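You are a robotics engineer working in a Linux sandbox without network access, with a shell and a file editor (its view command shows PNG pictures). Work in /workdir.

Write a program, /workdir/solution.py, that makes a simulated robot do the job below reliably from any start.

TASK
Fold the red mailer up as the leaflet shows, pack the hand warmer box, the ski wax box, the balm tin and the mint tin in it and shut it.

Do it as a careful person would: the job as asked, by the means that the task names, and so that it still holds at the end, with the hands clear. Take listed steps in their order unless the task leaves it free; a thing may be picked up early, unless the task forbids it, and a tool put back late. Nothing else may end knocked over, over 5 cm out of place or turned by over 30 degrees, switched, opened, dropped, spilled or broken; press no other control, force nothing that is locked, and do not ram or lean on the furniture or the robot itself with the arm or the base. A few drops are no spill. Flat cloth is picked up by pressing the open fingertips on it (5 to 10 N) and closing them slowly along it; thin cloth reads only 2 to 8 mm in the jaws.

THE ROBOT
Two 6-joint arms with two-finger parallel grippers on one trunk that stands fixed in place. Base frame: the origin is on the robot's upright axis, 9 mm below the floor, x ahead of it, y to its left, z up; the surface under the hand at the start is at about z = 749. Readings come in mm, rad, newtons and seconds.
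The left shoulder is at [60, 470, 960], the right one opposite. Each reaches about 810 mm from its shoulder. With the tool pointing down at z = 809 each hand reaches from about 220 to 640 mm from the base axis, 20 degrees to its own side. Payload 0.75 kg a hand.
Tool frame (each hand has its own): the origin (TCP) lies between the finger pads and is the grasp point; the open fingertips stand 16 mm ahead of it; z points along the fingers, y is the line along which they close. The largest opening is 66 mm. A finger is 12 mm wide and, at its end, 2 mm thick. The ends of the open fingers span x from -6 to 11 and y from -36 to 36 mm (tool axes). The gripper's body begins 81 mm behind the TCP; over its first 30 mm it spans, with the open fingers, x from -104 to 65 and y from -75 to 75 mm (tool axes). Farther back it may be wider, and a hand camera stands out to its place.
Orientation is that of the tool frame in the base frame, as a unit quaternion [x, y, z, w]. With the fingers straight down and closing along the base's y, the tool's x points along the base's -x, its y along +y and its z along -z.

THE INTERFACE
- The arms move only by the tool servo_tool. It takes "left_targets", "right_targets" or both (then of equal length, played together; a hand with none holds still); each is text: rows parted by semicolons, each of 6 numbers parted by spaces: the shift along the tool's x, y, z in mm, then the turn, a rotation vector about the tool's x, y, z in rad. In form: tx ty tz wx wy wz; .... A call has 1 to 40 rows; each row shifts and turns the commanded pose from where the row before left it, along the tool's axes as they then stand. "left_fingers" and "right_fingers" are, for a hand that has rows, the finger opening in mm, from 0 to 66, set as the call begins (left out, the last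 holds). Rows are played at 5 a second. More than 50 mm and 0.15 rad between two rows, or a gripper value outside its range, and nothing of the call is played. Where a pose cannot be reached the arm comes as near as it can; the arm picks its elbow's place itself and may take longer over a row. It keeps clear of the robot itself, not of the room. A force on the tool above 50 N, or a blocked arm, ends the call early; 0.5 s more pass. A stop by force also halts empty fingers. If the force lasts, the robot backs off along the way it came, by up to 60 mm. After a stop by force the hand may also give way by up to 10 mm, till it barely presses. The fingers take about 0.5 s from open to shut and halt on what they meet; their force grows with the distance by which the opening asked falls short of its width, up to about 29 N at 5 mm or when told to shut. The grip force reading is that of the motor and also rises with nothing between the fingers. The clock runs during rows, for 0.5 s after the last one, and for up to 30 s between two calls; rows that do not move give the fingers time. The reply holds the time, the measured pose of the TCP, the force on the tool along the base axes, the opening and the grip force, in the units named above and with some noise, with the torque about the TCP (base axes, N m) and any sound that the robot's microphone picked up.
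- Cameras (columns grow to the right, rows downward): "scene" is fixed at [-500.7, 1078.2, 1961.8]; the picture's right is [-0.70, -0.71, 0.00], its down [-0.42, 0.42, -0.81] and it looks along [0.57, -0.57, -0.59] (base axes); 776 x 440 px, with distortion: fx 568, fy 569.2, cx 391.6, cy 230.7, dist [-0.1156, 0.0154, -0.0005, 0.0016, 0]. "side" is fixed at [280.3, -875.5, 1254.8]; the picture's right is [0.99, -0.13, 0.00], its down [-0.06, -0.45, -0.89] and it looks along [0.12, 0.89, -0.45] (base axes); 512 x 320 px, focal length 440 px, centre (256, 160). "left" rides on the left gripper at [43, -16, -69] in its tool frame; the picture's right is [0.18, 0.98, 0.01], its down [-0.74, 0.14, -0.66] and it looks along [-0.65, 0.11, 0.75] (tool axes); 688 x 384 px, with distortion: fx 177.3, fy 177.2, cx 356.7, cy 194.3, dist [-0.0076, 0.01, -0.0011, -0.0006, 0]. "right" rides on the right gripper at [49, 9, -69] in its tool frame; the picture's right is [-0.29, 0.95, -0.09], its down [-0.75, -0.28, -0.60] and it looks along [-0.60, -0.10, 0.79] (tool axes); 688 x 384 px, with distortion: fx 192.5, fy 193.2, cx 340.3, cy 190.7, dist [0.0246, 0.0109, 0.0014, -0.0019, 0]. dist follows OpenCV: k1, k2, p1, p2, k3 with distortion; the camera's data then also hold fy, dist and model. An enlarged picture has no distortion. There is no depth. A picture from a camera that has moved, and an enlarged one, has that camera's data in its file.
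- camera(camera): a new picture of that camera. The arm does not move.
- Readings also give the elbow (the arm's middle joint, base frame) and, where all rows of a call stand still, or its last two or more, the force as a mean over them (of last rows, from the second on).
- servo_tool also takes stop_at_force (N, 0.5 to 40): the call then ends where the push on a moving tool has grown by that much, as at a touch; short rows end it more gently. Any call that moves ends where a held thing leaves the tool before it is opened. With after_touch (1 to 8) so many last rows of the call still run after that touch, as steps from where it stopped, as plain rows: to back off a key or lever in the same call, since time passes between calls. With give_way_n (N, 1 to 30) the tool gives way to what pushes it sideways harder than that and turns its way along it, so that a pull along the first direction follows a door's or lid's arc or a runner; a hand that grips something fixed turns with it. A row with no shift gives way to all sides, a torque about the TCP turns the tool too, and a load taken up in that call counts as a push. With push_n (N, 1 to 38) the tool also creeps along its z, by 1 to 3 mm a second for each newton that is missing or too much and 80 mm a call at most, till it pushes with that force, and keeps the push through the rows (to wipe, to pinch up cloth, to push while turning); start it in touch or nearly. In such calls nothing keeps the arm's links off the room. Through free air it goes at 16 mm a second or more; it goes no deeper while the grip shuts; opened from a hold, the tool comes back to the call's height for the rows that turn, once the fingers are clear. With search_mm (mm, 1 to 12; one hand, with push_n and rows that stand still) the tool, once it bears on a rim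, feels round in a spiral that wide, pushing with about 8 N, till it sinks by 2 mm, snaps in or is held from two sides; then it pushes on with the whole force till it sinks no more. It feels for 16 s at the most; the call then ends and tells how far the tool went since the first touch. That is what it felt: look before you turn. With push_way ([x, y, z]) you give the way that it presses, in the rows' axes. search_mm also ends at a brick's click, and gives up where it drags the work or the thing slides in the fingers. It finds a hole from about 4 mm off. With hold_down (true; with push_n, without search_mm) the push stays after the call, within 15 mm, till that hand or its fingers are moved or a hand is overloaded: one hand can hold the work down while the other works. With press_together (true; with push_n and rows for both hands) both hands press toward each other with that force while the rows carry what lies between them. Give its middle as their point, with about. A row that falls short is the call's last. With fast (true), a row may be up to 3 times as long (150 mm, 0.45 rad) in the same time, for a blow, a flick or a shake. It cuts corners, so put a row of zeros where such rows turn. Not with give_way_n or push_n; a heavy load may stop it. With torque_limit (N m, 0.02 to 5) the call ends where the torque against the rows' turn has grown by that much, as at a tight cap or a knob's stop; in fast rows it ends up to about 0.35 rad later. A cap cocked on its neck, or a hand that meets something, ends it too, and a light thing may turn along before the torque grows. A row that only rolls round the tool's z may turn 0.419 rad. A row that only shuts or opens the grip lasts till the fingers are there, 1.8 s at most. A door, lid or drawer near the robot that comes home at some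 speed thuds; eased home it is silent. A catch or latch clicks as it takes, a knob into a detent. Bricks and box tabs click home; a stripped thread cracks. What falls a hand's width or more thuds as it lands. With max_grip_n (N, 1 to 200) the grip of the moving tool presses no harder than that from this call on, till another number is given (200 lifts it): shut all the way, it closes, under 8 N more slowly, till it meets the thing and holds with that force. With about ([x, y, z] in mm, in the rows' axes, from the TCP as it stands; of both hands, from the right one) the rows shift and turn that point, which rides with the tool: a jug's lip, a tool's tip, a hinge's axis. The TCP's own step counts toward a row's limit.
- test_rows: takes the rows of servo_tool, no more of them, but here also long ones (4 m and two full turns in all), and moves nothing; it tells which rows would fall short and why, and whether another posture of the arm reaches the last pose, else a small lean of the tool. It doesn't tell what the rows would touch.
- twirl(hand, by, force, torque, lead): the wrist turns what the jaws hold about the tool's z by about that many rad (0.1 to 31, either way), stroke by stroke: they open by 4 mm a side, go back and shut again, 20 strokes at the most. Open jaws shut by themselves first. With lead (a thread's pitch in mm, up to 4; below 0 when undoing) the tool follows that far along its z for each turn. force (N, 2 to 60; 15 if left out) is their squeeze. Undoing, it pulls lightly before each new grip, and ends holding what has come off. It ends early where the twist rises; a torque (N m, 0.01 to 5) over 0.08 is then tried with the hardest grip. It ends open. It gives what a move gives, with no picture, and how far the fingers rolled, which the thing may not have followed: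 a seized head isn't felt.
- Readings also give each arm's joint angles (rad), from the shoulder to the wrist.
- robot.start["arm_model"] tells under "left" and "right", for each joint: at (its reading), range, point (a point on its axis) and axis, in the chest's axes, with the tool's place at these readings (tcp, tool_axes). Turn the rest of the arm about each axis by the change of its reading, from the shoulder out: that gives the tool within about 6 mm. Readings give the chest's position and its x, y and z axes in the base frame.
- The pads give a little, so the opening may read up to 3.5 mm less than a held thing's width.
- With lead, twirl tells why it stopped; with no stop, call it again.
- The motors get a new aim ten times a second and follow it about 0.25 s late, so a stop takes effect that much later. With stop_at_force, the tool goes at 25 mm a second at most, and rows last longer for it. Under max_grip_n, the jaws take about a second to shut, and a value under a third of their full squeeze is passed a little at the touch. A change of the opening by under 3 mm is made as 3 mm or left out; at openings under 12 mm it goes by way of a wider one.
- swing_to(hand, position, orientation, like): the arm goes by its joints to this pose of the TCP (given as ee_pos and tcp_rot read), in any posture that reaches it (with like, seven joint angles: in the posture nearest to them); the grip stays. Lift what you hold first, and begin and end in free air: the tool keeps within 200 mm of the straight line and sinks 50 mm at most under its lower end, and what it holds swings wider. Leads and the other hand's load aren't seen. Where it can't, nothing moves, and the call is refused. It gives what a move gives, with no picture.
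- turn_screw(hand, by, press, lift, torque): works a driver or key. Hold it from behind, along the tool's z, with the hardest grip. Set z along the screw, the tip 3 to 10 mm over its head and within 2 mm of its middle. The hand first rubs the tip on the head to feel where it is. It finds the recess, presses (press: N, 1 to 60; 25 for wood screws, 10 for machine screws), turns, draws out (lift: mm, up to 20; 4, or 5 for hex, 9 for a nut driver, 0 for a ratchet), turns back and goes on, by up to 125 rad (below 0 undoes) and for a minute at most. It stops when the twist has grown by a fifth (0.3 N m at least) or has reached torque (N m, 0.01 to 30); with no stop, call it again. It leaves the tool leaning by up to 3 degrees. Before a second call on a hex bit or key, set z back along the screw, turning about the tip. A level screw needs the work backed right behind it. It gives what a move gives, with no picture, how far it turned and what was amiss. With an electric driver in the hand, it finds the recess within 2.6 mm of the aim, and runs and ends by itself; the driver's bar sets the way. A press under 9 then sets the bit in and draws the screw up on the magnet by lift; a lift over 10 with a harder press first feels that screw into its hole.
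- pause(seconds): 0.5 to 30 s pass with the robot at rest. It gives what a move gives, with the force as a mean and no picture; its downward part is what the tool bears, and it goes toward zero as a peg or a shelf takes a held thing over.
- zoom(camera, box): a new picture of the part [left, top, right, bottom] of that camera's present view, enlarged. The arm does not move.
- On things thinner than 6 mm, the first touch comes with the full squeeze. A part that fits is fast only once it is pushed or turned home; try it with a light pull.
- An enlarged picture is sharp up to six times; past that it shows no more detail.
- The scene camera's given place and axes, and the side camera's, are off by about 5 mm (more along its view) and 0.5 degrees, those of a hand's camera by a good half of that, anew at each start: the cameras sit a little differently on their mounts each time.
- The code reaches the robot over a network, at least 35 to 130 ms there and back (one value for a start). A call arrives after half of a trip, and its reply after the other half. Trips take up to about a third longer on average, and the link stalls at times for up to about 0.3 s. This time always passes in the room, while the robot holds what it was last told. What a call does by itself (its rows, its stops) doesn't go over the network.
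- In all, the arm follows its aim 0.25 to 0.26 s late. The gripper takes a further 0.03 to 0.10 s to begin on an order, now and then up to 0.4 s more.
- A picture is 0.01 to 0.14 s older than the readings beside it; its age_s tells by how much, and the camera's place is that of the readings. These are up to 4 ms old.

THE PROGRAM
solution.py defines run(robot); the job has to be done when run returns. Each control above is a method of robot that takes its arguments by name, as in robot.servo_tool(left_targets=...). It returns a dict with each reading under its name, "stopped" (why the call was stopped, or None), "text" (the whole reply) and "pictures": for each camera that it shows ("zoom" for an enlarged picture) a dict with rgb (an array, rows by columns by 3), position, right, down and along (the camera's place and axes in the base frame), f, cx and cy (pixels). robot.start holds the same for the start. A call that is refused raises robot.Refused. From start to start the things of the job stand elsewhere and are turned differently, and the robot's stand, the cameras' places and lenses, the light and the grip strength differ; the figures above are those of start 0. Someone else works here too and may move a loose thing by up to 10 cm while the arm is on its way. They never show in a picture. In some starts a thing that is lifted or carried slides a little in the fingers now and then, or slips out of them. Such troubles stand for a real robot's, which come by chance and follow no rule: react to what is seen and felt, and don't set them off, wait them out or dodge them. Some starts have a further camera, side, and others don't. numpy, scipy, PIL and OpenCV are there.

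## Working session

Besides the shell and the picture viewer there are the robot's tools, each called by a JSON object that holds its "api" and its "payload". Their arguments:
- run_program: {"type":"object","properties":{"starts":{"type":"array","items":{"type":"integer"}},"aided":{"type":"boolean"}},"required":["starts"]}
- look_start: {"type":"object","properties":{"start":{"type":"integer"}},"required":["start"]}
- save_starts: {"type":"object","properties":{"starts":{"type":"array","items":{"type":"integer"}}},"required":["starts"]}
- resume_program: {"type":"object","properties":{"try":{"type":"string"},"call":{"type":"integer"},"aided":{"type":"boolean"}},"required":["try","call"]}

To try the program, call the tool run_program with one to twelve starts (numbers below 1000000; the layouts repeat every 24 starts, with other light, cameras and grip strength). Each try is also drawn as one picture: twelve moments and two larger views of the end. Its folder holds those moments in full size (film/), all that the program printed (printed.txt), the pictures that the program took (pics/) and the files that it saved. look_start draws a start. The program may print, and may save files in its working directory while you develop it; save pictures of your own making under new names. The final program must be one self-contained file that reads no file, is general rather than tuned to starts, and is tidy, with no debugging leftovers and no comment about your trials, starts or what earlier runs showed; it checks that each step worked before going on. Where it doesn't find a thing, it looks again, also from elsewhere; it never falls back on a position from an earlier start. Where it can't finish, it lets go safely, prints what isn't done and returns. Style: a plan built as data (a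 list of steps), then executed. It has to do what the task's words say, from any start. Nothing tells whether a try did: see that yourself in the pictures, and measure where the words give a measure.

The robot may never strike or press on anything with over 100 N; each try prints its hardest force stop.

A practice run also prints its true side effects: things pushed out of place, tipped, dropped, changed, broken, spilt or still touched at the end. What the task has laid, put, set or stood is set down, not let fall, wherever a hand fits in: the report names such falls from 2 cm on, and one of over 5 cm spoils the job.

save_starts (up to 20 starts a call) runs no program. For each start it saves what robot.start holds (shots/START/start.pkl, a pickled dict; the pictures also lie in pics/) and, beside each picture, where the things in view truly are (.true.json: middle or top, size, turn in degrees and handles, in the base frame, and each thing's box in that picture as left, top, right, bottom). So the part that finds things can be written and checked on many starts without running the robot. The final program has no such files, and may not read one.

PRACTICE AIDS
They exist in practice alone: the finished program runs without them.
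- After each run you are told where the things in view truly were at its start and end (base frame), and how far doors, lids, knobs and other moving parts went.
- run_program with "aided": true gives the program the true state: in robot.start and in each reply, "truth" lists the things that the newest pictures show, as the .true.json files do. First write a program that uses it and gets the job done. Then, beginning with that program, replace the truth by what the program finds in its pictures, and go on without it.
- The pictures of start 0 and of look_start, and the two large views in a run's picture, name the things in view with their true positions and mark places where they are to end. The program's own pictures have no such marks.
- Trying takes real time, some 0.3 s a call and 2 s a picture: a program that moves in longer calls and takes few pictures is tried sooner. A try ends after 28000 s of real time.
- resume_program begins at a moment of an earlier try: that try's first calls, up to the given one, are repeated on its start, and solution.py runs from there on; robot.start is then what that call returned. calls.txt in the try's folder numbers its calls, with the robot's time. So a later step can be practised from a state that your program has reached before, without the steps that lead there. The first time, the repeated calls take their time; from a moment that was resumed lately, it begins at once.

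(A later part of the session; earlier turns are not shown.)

```bash
cd /workdir && ls -la . src exp tools runs && cat mk.sh l.sh
```

```text
.:
total 68
drwxr-xr-x 10 agent agent  4096 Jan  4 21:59 .
drwxr-xr-x 22 root  root   4096 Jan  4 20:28 ..
drwxr-xr-x  2 agent agent  4096 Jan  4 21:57 __pycache__
drwxr-xr-x  2 agent agent  4096 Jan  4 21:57 exp
-rwxr-xr-x  1 agent agent    67 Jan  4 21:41 l.sh
lrwxrwxrwx  1 agent agent    16 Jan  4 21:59 last -> runs/013_start14
-rwxr-xr-x  1 agent agent   129 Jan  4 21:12 mk.sh
drwxr-xr-x  2 agent agent  4096 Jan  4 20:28 pics
drwxr-xr-x 14 agent agent  4096 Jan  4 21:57 runs
drwxr-xr-x 26 agent agent  4096 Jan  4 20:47 shots
-rw-r--r--  1 agent agent 14628 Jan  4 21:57 solution.py
drwxr-xr-x  2 agent agent  4096 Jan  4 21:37 src
drwxr-xr-x  3 agent agent  4096 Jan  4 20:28 start0
drwxr-xr-x  2 agent agent  4096 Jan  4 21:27 tools

exp:
total 32
drwxr-xr-x  2 agent agent 4096 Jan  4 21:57 .
drwxr-xr-x 10 agent agent 4096 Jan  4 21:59 ..
-rw-r--r--  1 agent agent 2157 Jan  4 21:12 e1.py
-rw-r--r--  1 agent agent 2341 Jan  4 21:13 e2.py
-rw-r--r--  1 agent agent 2040 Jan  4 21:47 e3.py
-rw-r--r--  1 agent agent 1057 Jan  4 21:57 e4.py
-rw-r--r--  1 agent agent 4328 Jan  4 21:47 lib0.py

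runs:
total 56
drwxr-xr-x 14 agent agent 4096 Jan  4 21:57 .
drwxr-xr-x 10 agent agent 4096 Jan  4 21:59 ..
drwxr-xr-x  4 agent agent 4096 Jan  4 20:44 002_start6
drwxr-xr-x  4 agent agent 4096 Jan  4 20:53 004_start6
drwxr-xr-x  4 agent agent 4096 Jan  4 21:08 005_start5
drwxr-xr-x  4 agent agent 4096 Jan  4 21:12 006_start5
drwxr-xr-x  4 agent agent 4096 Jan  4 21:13 007_start5
drwxr-xr-x  4 agent agent 4096 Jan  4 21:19 008_start10
drwxr-xr-x  4 agent agent 4096 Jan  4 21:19 008_start14
drwxr-xr-x  4 agent agent 4096 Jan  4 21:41 009_start14
drwxr-xr-x  4 agent agent 4096 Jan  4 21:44 010_start14
drwxr-xr-x  4 agent agent 4096 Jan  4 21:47 011_start14
drwxr-xr-x  4 agent agent 4096 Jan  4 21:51 012_start14
drwxr-xr-x  4 agent agent 4096 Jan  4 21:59 013_start14

src:
total 20
drwxr-xr-x  2 agent agent 4096 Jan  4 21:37 .
drwxr-xr-x 10 agent agent 4096 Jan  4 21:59 ..
-rw-r--r--  1 agent agent 2994 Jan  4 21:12 10_kin.py
-rw-r--r--  1 agent agent 3492 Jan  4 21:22 20_model.py
-rw-r--r--  1 agent agent 2747 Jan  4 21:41 30_arms.py

tools:
total 24
drwxr-xr-x  2 agent agent 4096 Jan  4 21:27 .
drwxr-xr-x 10 agent agent 4096 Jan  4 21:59 ..
-rw-r--r--  1 agent agent 4276 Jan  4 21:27 cal1.py
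-rw-r--r--  1 agent agent 2395 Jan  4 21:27 cal2.py
-rw-r--r--  1 agent agent  736 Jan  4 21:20 mont.py
#!/bin/bash
cd /workdir; for f in src/*.py "$@"; do cat $f; printf '\n\n'; done > solution.py; python3 -m py_compile solution.py
cd /workdir; d=$(ls -d runs/* | tail -1); ln -sfn $d last; echo $d
```

```bash
cd /workdir && cat src/*.py
```

```text
import math

import cv2
import numpy as np
from scipy.spatial.transform import Rotation

HANDS = ("left", "right")
SIDE = {"left": 1.0, "right": -1.0}
OTHER = {"left": "right", "right": "left"}
EX, EY, EZ = np.eye(3)


# ---------------------------------------------------------------- poses

def vec(*a):
    return np.array(a, float)


def unit(v):
    v = np.asarray(v, float)
    return v / np.linalg.norm(v)


def rot(w):
    """Rotation matrix of a rotation vector."""
    return cv2.Rodrigues(np.asarray(w, float))[0]


def rotvec(R):
    return Rotation.from_matrix(R).as_rotvec()


def turn(axis, degrees):
    return rot(unit(axis) * math.radians(degrees))


def pose(R=None, p=(0, 0, 0)):
    T = np.eye(4)
    if R is not None:
        T[:3, :3] = R
    T[:3, 3] = p
    return T


def inv(T):
    return pose(T[:3, :3].T, -T[:3, :3].T @ T[:3, 3])


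def apply(T, p):
    return np.asarray(p, float) @ T[:3, :3].T + T[:3, 3]


def blend(A, B, s):
    return pose(A[:3, :3] @ rot(s * rotvec(A[:3, :3].T @ B[:3, :3])), A[:3, 3] + s * (B[:3, 3] - A[:3, 3]))


def wrap(a):
    return (a + math.pi) % (2 * math.pi) - math.pi


# ---------------------------------------------------------------- arm kinematics
# Joint angles here are those of the right arm; the left arm reads three of them with the other sign.

UPPER_ARM, FOREARM, WRIST_TO_TCP = (59.55, 300.0), 300.0, 199.8
JOINT_LOW = vec(-3.05, -1.81, 0.035, -3.05, -1.83, -3.05)
JOINT_HIGH = vec(3.05, 1.22, 3.10, 3.05, 2.19, 3.05)


def shoulder(hand):
    return vec(60, 470 * SIDE[hand], 960)


def read_joints(hand, reply):
    q = np.array(reply[hand + "_joint angles"], float)[[0, 1, 3, 4, 5, 6]]
    s = -SIDE[hand]
    return q * vec(s, 1, 1, s, 1, s)


def links(hand, q):
    """The frames of the six joints and, last, of the tool."""
    offsets = ((0, 0, 0), (0, 0, 0), (UPPER_ARM[0], 0, UPPER_ARM[1]), (0, 0, 200), (0, 0, FOREARM - 200), (0, 0, 0))
    T, out = pose(p=shoulder(hand)), []
    for axis, angle, offset in zip((EZ, EY, EY, EZ, EY, EZ), q, offsets):
        T = T @ pose(rot(axis * angle), offset)
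        out.append(T)
    return out + [T @ pose(p=(0, 0, WRIST_TO_TCP))]


def forward(hand, q):
    return links(hand, q)[-1]


def joints_for(hand, T):
    """Joint angles (elbow up, wrist bent down) for a tool pose, and the reach to spare in mm."""
    w = T[:3, 3] - WRIST_TO_TCP * T[:3, 2] - shoulder(hand)
    a, b, d = math.hypot(*UPPER_ARM), FOREARM, np.linalg.norm(w)
    spare, d = a + b - d, min(max(d, 30.0), a + b - 1e-3)
    slope = math.atan2(math.hypot(w[0], w[1]), w[2])
    upper = slope - math.acos((a * a + d * d - b * b) / (2 * a * d))
    fore = slope + math.acos((b * b + d * d - a * a) / (2 * b * d))
    q0, q1 = math.atan2(w[1], w[0]), upper - math.atan2(*UPPER_ARM)
    M = (rot(EZ * q0) @ rot(EY * fore)).T @ T[:3, :3]
    q = vec(q0, q1, fore - q1, math.atan2(M[1, 2], M[0, 2]), math.acos(np.clip(M[2, 2], -1, 1)),
            math.atan2(M[2, 1], -M[2, 0]))
    return q, spare
# ---------------------------------------------------------------- the mailer and the hands as shapes
# Mailer frame: origin on the table under the middle of the floor panel, x along the floor, y toward the lid.

CARD = 2.8


def mailer_panels():
    """name -> (parent, point on the crease, crease axis, outline on the flat blank)."""
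    def both(half):
        return half + [(-x, y) for x, y in reversed(half)]

    ear = [(90, 54.3), (132.5, 54.3), (136.5, 58.5), (136.5, 91), (112, 105), (90, 106.5)]
    wing = [(82, 111.5), (90, 112.5), (98, 116.5), (106, 122), (116, 132), (125, 145), (130.7, 153), (130.7, 185),
            (82, 201.5)]
    panels = {
        "floor": (None, (0, 0), EX, both([(93.3, -51.5), (93.3, 51.5)])),
        "front": ("floor", (0, -51.5), -EX, both([(90, -108.7), (90, -51.5)])),
        "back": ("floor", (0, 51.5), EX, both([(90, 51.5), (90, 109.4)])),
        "lid": ("back", (0, 109.4), EX, both([(82, 109.4), (82, 208.5)])),
        "tuck": ("lid", (0, 208.5), EX, both([(77.3, 208.5), (77.3, 237), (75.5, 246), (70.5, 253), (63, 258),
                                              (54.5, 259.7)])),
    }
    for tag, s in (("+", 1), ("-", -1)):
        for name, parent, x, outline in (
                ("outer", "floor", 93.3, [(93.3, -52.6), (151.3, -52.6), (151.3, 52.6), (93.3, 52.6)]),
                ("top", "outer" + tag, 151.3, [(151.3, -48.5), (158.1, -48.3), (158.1, 48.3), (151.3, 48.5)]),
                ("inner", "top" + tag, 158.1, [(158.1, -48.3), (213.2, -45.6), (213.2, 45.6), (158.1, 48.3)]),
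                ("front ear", "front", 90, [(x, -y) for x, y in reversed(ear)]),
                ("back ear", "back", 90, ear),
                ("wing", "lid", 82, wing)):
            panels[name + tag] = (parent, (s * x, 0), -s * EY, [(s * u, v) for u, v in outline[::s]])
    return {name: (parent, vec(*at, CARD / 2), axis, np.array(outline, float))
            for name, (parent, at, axis, outline) in panels.items()}


PANELS = mailer_panels()
CREASES = [name for name in PANELS if name != "floor"]


def panel_poses(folds):
    """For crease angles in degrees: what carries each panel from the flat blank to its place."""
    poses = {"floor": np.eye(4)}
    for name in CREASES:
        parent, at, axis, _ = PANELS[name]
        R = rot(axis * math.radians(folds.get(name, 0.0)))
        poses[name] = poses[parent] @ pose(R, at - R @ at)
    return poses


def inside_by(outline, points):
    """How far 2-D points lie inside a convex anticlockwise outline (below 0: outside)."""
    along = np.roll(outline, -1, 0) - outline
    inward = np.c_[-along[:, 1], along[:, 0]] / np.linalg.norm(along, axis=1)[:, None]
    return (points @ inward.T - (outline * inward).sum(1)).min(-1)


TIP = vec(2.5, 0, 15.5)


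def block(xs, ys, zs):
    return np.array([(x, y, z) for x in xs for y in ys for z in zs], float)


def hand_hulls(opening):
    """Corner points of the convex pieces of a gripper, in the tool frame."""
    hulls = []
    for s in (1, -1):
        sections = ((0, 6, 0, 2), (56, 27, 2, 25), (66, 27, 3, 27), (97, 20, 4, 27))
        hulls.append(np.array([TIP + (w * half, s * (opening / 2 + y), -up)
                               for up, half, near, far in sections for w in (1, -1) for y in (near, far)]))
    return hulls + [block((-22, 26), (-75, 75), (-81, -108)), block((-30, 40), (-25, 25), (-100, -200)),
                    block((38, 66), (-28, 28), (-60, -92)), block((-106, -62), (-24, 24), (-88, -140))]
# ---------------------------------------------------------------- moving the arms

class Trouble(Exception):
    """A step did not work."""


STIFFNESS = vec(55, 240, 280, 80, 120, 15) * 1e3     # of the joints, N mm / rad


class Arm:
    """One arm: its readings, its command, and the errors between readings and the true pose."""

    def __init__(self, hand, reply):
        self.hand = hand
        self.zero = np.zeros(6)      # true joint angles less the read ones
        self.shift = np.zeros(3)     # true place of the shoulder less the nominal one
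        # Friction leaves a joint behind its command: reading less command after moving down / up in angle.
        self.trail = np.radians([[0.18, 1.85, 0.35, 0.2, 0.45, 0.2], [-0.12, -0.55, -0.45, -0.2, -0.1, -0.2]])
        self.read(reply)
        self.command = forward(hand, self.q)
        self.way = np.zeros(6)
        self.aim = self.q.copy()
        self.lean = np.zeros(6)
        self.opening = self.width

    def read(self, reply):
        self.q = read_joints(self.hand, reply)
        self.width = reply[self.hand + "_gripper_width"]
        self.force = np.array(reply[self.hand + "_force"], float)

    def true_pose(self, q=None):
        return pose(p=self.shift) @ forward(self.hand, (self.q if q is None else q) + self.zero)

    def readings_for(self, T):
        return joints_for(self.hand, pose(p=-self.shift) @ T)[0] - self.zero

    def give(self, q, push):
        """How far each joint gives when the fingertips push with this force."""
        frames = links(self.hand, q + self.zero)
        tip = apply(frames[-1], TIP)
        return np.array([T[:3, k] @ np.cross(tip - T[:3, 3], push)
                         for T, k in zip(frames, (2, 1, 1, 2, 1, 2))]) / STIFFNESS

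    def rows(self, aims, push=(0, 0, 0)):
        """Servo rows that bring the readings along these joint angles, each joint led by its trail."""
        rows, at, order = [], self.q.copy(), joints_for(self.hand, self.command)[0] - self.lean
        for aim in aims:
            moving = np.abs(aim - at) > 0.0012
            self.way[moving] = np.sign(aim - at)[moving]
            at[moving] = aim[moving]
            order[moving] = (aim - np.where(self.way > 0, self.trail[1], self.trail[0]))[moving]
            self.lean = self.give(aim, push)
            step = inv(self.command) @ forward(self.hand, order + self.lean)
            row = np.r_[step[:3, 3], rotvec(step[:3, :3])]
            row = np.round(row / max(1, np.linalg.norm(row[:3]) / 49.5, np.linalg.norm(row[3:]) / 0.149), 5)
            self.command = self.command @ pose(rot(row[3:]), row[:3])
            rows.append(" ".join("%.5f" % x for x in row))
        self.aim = aims[-1]
        return ";".join(rows)
```

```bash
cd /workdir && cat exp/lib0.py exp/e3.py
```

```text
import pickle
from PIL import Image
np.set_printoptions(precision=1,suppress=True,linewidth=200)
NAMES={'front wall':'front','back wall':'back','lid':'lid','tuck flap':'tuck'}
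for a,b in (('left','-'),('right','+')):
    for c,d in (('outer wall','outer'),('wall top','top'),('inner wall','inner'),('front ear','front ear'),('back ear','back ear'),('lid wing','wing')): NAMES[a+' '+c]=d+b
CAL={14:{'left':([-0.87,0.12,-0.31,1.06,-0.9,-.39],[-.27,1.4,-.18,.24]),'right':([.28,.08,-.18,-.37,-.37,-.84],[-.26,-.77,-.83,-.63])}}
class X:
    def __init__(s,robot):
        s.r=robot;s.arms={h:Arm(h,robot.start) for h in HANDS};s.f={};s.data=[];s.log=open('log.txt','w',buffering=1);s.truth(robot.start)
        for h in HANDS:
            dq,b=CAL[14][h];a=s.arms[h];a.zero=np.radians(dq);a.zero[0]+=np.radians(b[3])
            a.shift=np.array(b[:3])+(turn(EZ,b[3])-np.eye(3))@(shoulder(h)-vec(357,6,733))
    def truth(s,r):
        s.t=r.get('time_s',0);s.fresh=set()
        for t in r['truth']:
            if t['name']=='red mailer': s.M=pose(turn(EZ,t['yaw']),(*t['centre'][:2],733.6));s.m=(t['centre'],t['yaw'],t['tilt'])
            elif 'now' in t: s.f[NAMES[t['name'][11:]]]=t['now'];s.fresh.add(NAMES[t['name'][11:]])
    def say(s,*a): print(*a,file=s.log)
    def sync(s,h,T=None):
        a=s.arms[h];T=a.command if T is None else T
        r=s.r.swing_to(hand=h,position=T[:3,3].tolist(),orientation=Rotation.from_matrix(T[:3,:3]).as_quat().tolist());a.command=T;q=a.q.copy();a.read(r)
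        0 and s.say('sync',h,r['time_s']-s.t,np.degrees(a.q-q))
    def play(s,paths,push=(0,0,0),**kw):
        n=max(len(p) for p in paths.values())
        for i in range(0,n,38):
            a={h+'_targets':s.arms[h].rows((list(p)+[p[-1]]*n)[:n][i:i+38],s.M0[:3,:3]@push)+';0 0 0 0 0 0' for h,p in paths.items()}
            r=s.r.servo_tool(**a,**kw)
            for h in HANDS: s.arms[h].read(r)
            s.truth(r)
            if r['stopped']:
                for h in paths: s.arms[h].command=forward(h,s.arms[h].q);s.arms[h].lean*=0
            ex=[l for l in r['text'].split('\n') if not l.startswith(('left_','right_','time_s','chest','left joints','right joints','stops so'))]
            if ex: s.say('TEXT',ex)
            s.last=r
            for h in paths:
                s.data.append((h,joints_for(h,s.arms[h].command)[0],s.arms[h].q,s.arms[h].way.copy(),r[h+'_force'],r[h+'_ft_torque']))
                if h+' hand out of reach' in r['text']: s.sync(h)
    def go(s,h,T,step=25,settle=0,tag=None,w=None,**kw):
        a=s.arms[h];Ts=T if isinstance(T,list) else [T];qs=[];qa=a.aim
        for T in Ts:
            A=a.true_pose(qa);qb=a.readings_for(T)
            if joints_for(h,T)[1]<3: s.say('REACH',joints_for(h,T)[1])
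            n=max(1,int(np.ceil(max(np.linalg.norm(T[:3,3]-A[:3,3])/step,np.abs(qb-qa)[3:].sum()/0.13+np.abs(qb-qa)[:3].sum()/0.25))))
            for i in range(n):
                u=(i+1)/n;Q=a.true_pose(qa+(qb-qa)*u);Q[:3,3]+=apply(A,TIP)*(1-u)+apply(T,TIP)*u-apply(Q,TIP);qs.append(a.readings_for(Q))
            qa=qb
        if w is not None: kw[h+'_fingers']=w
        s.play({h:qs},**kw)
        for k in range(settle):
            e=a.q-a.aim
            if np.linalg.norm(apply(a.true_pose(),TIP)-apply(T,TIP))<1: break
            for j in range(6): a.trail[int(a.way[j]>0),j]+=e[j]*.5
            s.play({h:[a.aim]})
        if tag is not None: s.show(h,tag)
    def show(s,h,tag):
        a=s.arms[h];p=apply(inv(s.M0)@a.true_pose(),s.pt);d=apply(inv(s.M0)@a.true_pose(a.aim),s.pt)
        s.say(tag,h[0],int(s.t),p,'e',p-d,'F',a.force.round(0),'M',(inv(s.M0)@s.M)[:2,3].round(0),s.m[1:],' '.join('%s%s=%.0f'%(k,'' if k in s.fresh else '?',v) for k,v in s.f.items() if abs(v)>=1))
    def tool(s,h,p,z=(0,0,-1),x=(0,-1,0),pt=TIP):
        s.pt=pt;z=unit(z);y=unit(np.cross(z,x));R=np.c_[np.cross(y,z),y,z]
        return s.M0@pose(R,np.array(p,float)-R@pt)
    def snap(s,name,p=(0,0,40),r=170,cams=('scene',)):
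        for cam in cams:
            c=s.r.start['pictures'][cam];d=apply(s.M0,p)-c['position'];z=d@c['along'];u=d@c['right']/z*c['f']+c['cx'];v=d@c['down']/z*c['f']+c['cy'];k=r/z*c['f']
            Image.fromarray(s.r.zoom(camera=cam,box=[max(0,int(u-k)),max(0,int(v-k*.6)),int(u+k),int(v+k*.6)])['pictures']['zoom']['rgb']).save(f's_{name}_{cam}.png')
def run(robot):
    s=X(robot);s.M0=s.M.copy();L,R=HANDS
    s.sync(L);s.sync(R)
    s.go(R,s.tool(R,(170,-50,150),x=(1,0,0)),w=0)
    zl=(.3,.3,-1)
    s.go(L,s.tool(L,(-60,0,30),zl),w=0)
    s.go(L,s.tool(L,(-60,0,4),zl),step=8)
    s.go(L,s.tool(L,(-60,0,4),zl),push=(0,0,-5))
    s.go(L,s.tool(L,(-50,45,4),zl),push=(0,0,-5),step=5)
    s.go(L,s.tool(L,(-50,45,30),zl))
    s.M0=s.M.copy()
    zl=(.6,0,-1)
    s.go(L,s.tool(L,(-60,10,30),zl,x=(-1,0,0)),w=66)
    s.go(L,s.tool(L,(-60,10,6),zl,x=(-1,0,0)),step=8)
    s.go(L,s.tool(L,(-60,10,6),zl,x=(-1,0,0)),push=(0,0,-18),tag='hold')
    def test(name,hinge,d,Lp,side,angles):
        s.M0=s.M.copy();d=vec(*d,0);hinge=vec(*hinge,0)
        t=math.radians(35);z=d*math.sin(t)-EZ*math.cos(t);x=np.cross(EZ,d)*side
        sg=-np.sign(np.cross(z,x)[2])
        T=lambda r,h: s.tool(R,hinge-d*r+EZ*h,z,x,pt=TIP+(0,sg*33,0))
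        s.go(R,T(Lp+6,100),w=66)
        s.go(R,T(Lp+6,15),settle=2)
        s.go(R,T(Lp+6,1),step=3,tag=name+' dn')
        s.go(R,T(Lp,1),push=d*4,step=2,tag='in')
        for h in (3,6): s.go(R,T(Lp,h),push=d*4,step=1,tag='up')
        s.go(R,T(Lp-12,10),step=3,tag='under')
        s.snap(name,hinge,cams=('side',))
        for a in angles:
            if a==0: continue
            P=[T(Lp*.7*math.cos(math.radians(b)),Lp*.7*math.sin(math.radians(b))) for b in np.linspace(15,a,6)]
            if a>50:
                s.go(R,s.tool(R,hinge-d*(Lp+10)+EZ*70,z,x),w=0)
                P=[s.tool(R,hinge-d*(Lp+10)+EZ*9,z,x)]+[s.tool(R,hinge-d*(Lp*.75*math.cos(math.radians(b)))+EZ*Lp*.75*math.sin(math.radians(b)),z,x) for b in np.linspace(15,a,6)]
            s.go(R,P,step=8,tag='fold%d'%a)
            s.go(R,P[::-1][1:]+[pose(p=s.M0[:3,:3]@(-d*30))@P[0]],step=8,tag='rel')
            if a>80: s.truth(robot.pause(seconds=20));s.show(R,'20s')
        s.go(R,s.tool(R,hinge-d*(Lp+30)+EZ*130,z,x))
    test('ear',(90,75),(-1,0),46.5,1,(35,90,130,155))
    test('front',(60,-51.5),(0,1),57.2,-1,(35,90,120))
    test('inner',(158.1,25),(-1,0),55.1,1,(35,90))
```

View /workdir/start0/pics/000_scene.png

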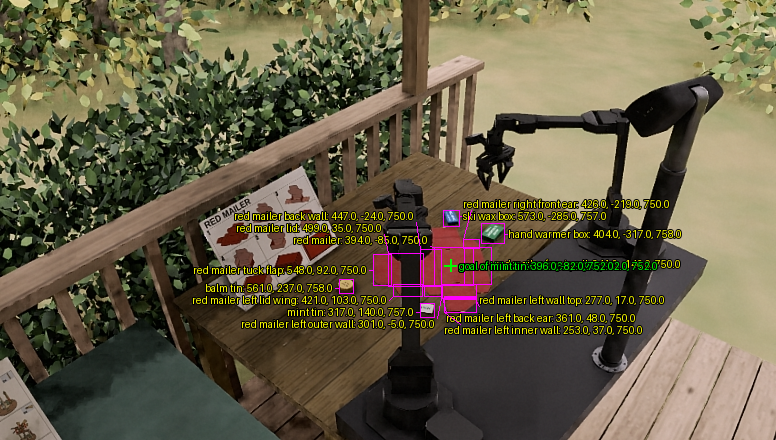

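```bash
cd /workdir && ls runs/002_start6 runs/002_start6/pics runs/004_start6 runs/012_start14 runs/012_start14/film; cat runs/012_start14/log.txt | head -60; python3 -c "
import json
d=json.load(open('shots/14/pics/'+[f for f in __import__('os').listdir('shots/14/pics') if 'scene' in f and 'true' in f][0]))
print(json.dumps(d)[:6000])"
```

```text
runs/002_start6:
calls.txt
film
film.png
pics
printed.txt
solution.py
z0.png
z1.png
z2.png
z3.png
z4.png
z5.png
z6.png
z7.png

runs/002_start6/pics:
000_left.json
000_left.png
000_right.json
000_right.png
000_scene.json
000_scene.png
000_side.json
000_side.png
001_zoom.json
001_zoom.png
002_zoom.json
002_zoom.png
003_zoom.json
003_zoom.png
004_zoom.json
004_zoom.png
005_zoom.json
005_zoom.png
006_zoom.json
006_zoom.png
007_zoom.json
007_zoom.png
008_zoom.json
008_zoom.png

runs/004_start6:
calls.txt
film
film.png
leaf.png
pics
printed.txt
solution.py

runs/012_start14:
calls.txt
film
film.png
log.txt
pics
printed.txt
s_ear_side.png
s_front_side.png
solution.py

runs/012_start14/film:
00_0s.png
01_12s.png
02_17s.png
03_30s.png
04_42s.png
05_48s.png
06_78s.png
07_85s.png
08_118s.png
09_152s.png
10_160s.png
11_173s.png
hold l 26 [-60.6  10.5   5.8] e [-0.6  0.5 -0.2] F [-1.  1. 25.] M [4. 3.] (-93.0, 0) 
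ear dn r 35 [143.7  73.1   1.1] e [ 1.2 -1.9  0.1] F [-6. -5. 10.] M [0. 0.] (-93.0, 0) 
in r 37 [137.5  73.8   0.6] e [ 1.  -1.2 -0.4] F [ -6. -13.  10.] M [0. 0.] (-93.0, 0) 
up r 38 [136.9  73.8   0.8] e [ 0.4 -1.2 -2.2] F [ 2. -7. -2.] M [0. 0.] (-93.0, 0) 
up r 40 [137.4  73.    0.3] e [ 0.9 -2.  -5.7] F [10. -3. -5.] M [0. 0.] (-93.0, 0) 
under r 41 [136.4  76.3   0.6] e [11.9  1.3 -9.4] F [-10. -13.   6.] M [-1.  1.] (-93.0, 0) 
fold35 r 44 [135.3  79.8   5.5] e [ 18.6   4.8 -13.2] F [ -2. -12.  -4.] M [-1.  2.] (-92.0, 0) back ear+=6
rel r 46 [153.   74.2   2.8] e [ 1.6 -0.8 -5.6] F [ 6.  4. -4.] M [-1.  2.] (-92.0, 0) 
fold90 r 53 [93.3 71.1 27.5] e [ 3.3 -3.9 -7.4] F [-6. -4.  2.] M [-1.  3.] (-92.0, 0) 
rel r 57 [180.1  73.4   5. ] e [ 3.6 -1.6 -4. ] F [ 6.  3. -5.] M [-1.  3.] (-92.0, 0) 
20s r 78 [180.1  73.4   5. ] e [ 3.6 -1.6 -4. ] F [ 6.  3. -5.] M [-1.  3.] (-92.0, 0) 
fold130 r 84 [71.  70.7 19. ] e [ 3.5 -4.3 -7.7] F [-7. -4.  3.] M [-1.  3.] (-92.0, 0) 
rel r 89 [177.4  74.    5.5] e [ 0.9 -1.  -3.5] F [ 5.  3. -4.] M [-1.  3.] (-92.0, 0) 
20s r 109 [177.4  74.    5.5] e [ 0.9 -1.  -3.5] F [ 5.  3. -4.] M [-1.  3.] (-92.0, 0) 
fold155 r 117 [61.2 71.4  7.3] e [ 2.8 -3.6 -7.5] F [-7. -4.  3.] M [-1.  4.] (-91.0, 0) 
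rel r 122 [178.8  73.2   3.6] e [ 2.3 -1.8 -5.4] F [ 7.  3. -6.] M [-1.  4.] (-92.0, 0) 
20s r 143 [178.8  73.2   3.6] e [ 2.3 -1.8 -5.4] F [ 7.  3. -6.] M [-1.  4.] (-92.0, 0) 
front dn r 155 [  60.4 -115.2    2.2] e [ 0.4 -0.5  1.2] F [-4. -7. 10.] M [0. 0.] (-92.0, 0) 
in r 157 [  60.3 -112.5    2.1] e [ 0.3 -3.8  1.1] F [-19.  -8.  19.] M [ 0. -1.] (-92.0, 0) 
up r 158 [  65.3 -103.3    2. ] e [ 5.3  5.4 -1. ] F [-4. -1. -4.] M [1. 4.] (-89.0, 0) 
up r 160 [  65.1 -102.9    4.3] e [ 5.1  5.8 -1.7] F [-3. -1. -5.] M [1. 4.] (-89.0, 0) front=2
under r 161 [ 62.3 -98.3   8.3] e [ 2.3 -1.6 -1.7] F [-2. -1. -3.] M [1. 4.] (-89.0, 0) front=1
fold35 r 164 [ 61.2 -85.8  19.6] e [ 1.2 -1.5 -3.3] F [-0. -1. -4.] M [1. 4.] (-89.0, 0) front=1
rel r 166 [  59.7 -121.6    7.4] e [-0.3 -1.4 -2.9] F [ 2.  6. -4.] M [1. 4.] (-89.0, 0) front=1
TEXT ["right hand out of reach, approached as far as the arm can: row 1 (row 1: the arm would meet the robot's body; short by 7.0 mm and 0.0 rad)"]
fold90 r 168 [ 63.3 -55.5  39.5] e [ 3.3 -4.  -3.4] F [-3. -5.  3.] M [1. 4.] (-89.0, 0) front=1
TEXT ["right hand out of reach, approached as far as the arm can: row 13 (row 13: the arm would meet the robot's body; short by 6.0 mm and 0.0 rad)"]
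{"time_s": 0.0, "things": [{"name": "red mailer", "centre": [357.0, 6.0, 735.0], "size": [186.0, 103.0, 3.0], "yaw": -93.0, "tilt": 0, "foot_top_z": [733.0, 736.0], "box": [400, 215, 479, 289]}, {"name": "hand warmer box", "centre": [453.0, -316.0, 741.0], "size": [78.0, 46.0, 16.0], "yaw": -24.0, "tilt": 0, "foot_top_z": [733.0, 749.0], "box": [431, 144, 463, 167]}, {"name": "red mailer inside", "top": [361.0, 6.0, 736.0], "size": [142.0, 76.0], "yaw": -93.0}, {"name": "ski wax box", "centre": [340.0, -300.0, 742.0], "size": [77.0, 40.0, 18.0], "yaw": 87.0, "tilt": 0, "foot_top_z": [733.0, 751.0]}, {"name": "balm tin", "centre": [326.0, 293.0, 742.0], "size": [48.0, 48.0, 17.0], "yaw": -116.0, "tilt": 0, "foot_top_z": [733.0, 750.0], "box": [388, 347, 416, 376]}, {"name": "mint tin", "centre": [445.0, 304.0, 742.0], "size": [64.0, 43.0, 18.0], "yaw": -64.0, "tilt": 0, "foot_top_z": [733.0, 751.0], "box": [325, 325, 350, 361]}, {"name": "red mailer left wall top", "centre": [364.0, 161.0, 735.0], "moves": "turns", "axis": [1.0, -0.05, 0.0], "pivot": [364.0, 157.0, 735.0], "now": -0.0, "shut_open": [90.0, 0.0], "box": [387, 291, 435, 312]}, {"name": "red mailer left outer wall", "centre": [363.0, 128.0, 735.0], "moves": "turns", "axis": [1.0, -0.05, 0.0], "pivot": [361.0, 99.0, 735.0], "now": -0.0, "shut_open": [90.0, 0.0], "box": [386, 271, 448, 310]}, {"name": "red mailer left inner wall", "centre": [366.0, 192.0, 735.0], "handles": [[367.0, 213.0, 735.0]], "moves": "turns", "axis": [1.0, -0.05, 0.0], "pivot": [364.0, 164.0, 735.0], "now": -0.0, "shut_open": [90.0, 0.0], "box": [375, 294, 433, 334]}, {"name": "red mailer left back ear", "centre": [441.0, 115.0, 735.0], "handles": [[438.0, 132.0, 735.0]], "moves": "turns", "axis": [1.0, -0.05, 0.0], "pivot": [442.0, 92.0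, 735.0], "now": 0.0, "shut_open": [90.0, 0.0], "box": [372, 260, 399, 285]}, {"name": "red mailer left front ear", "centre": [283.0, 122.0, 735.0], "handles": [[288.0, 139.0, 735.0]], "moves": "turns", "axis": [1.0, -0.05, 0.0], "pivot": [280.0, 100.0, 735.0], "now": -0.0, "shut_open": [90.0, 0.0], "box": [441, 287, 475, 313]}, {"name": "red mailer left lid wing", "centre": [521.0, 102.0, 735.0], "handles": [[533.0, 121.0, 735.0]], "moves": "turns", "axis": [1.0, -0.05, 0.0], "pivot": [519.0, 81.0, 735.0], "now": 0.0, "shut_open": [90.0, 0.0], "box": [334, 244, 375, 267]}, {"name": "red mailer back wall", "centre": [438.0, 2.0, 735.0], "moves": "turns", "axis": [-0.05, -1.0, 0.0], "pivot": [409.0, 4.0, 735.0], "now": -0.0, "shut_open": [90.0, 0.0], "box": [375, 209, 435, 270]}, {"name": "red mailer front wall", "centre": [277.0, 10.0, 735.0], "moves": "turns", "axis": [0.05, 1.0, 0.0], "pivot": [306.0, 8.0, 735.0], "now": 0.0, "shut_open": [90.0, 0.0], "box": [448, 231, 503, 298]}, {"name": "red mailer lid", "centre": [516.0, -1.0, 735.0], "moves": "turns", "axis": [-0.05, -1.0, 0.0], "pivot": [466.0, 1.0, 735.0], "now": -0.0, "shut_open": [90.0, 0.0], "box": [336, 198, 410, 258]}, {"name": "red mailer right front ear", "centre": [273.0, -103.0, 735.0], "handles": [[276.0, -120.0, 735.0]], "moves": "turns", "axis": [-1.0, 0.05, 0.0], "pivot": [272.0, -80.0, 735.0], "now": -0.0, "shut_open": [90.0, 0.0], "box": [480, 219, 505, 238]}]}
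```

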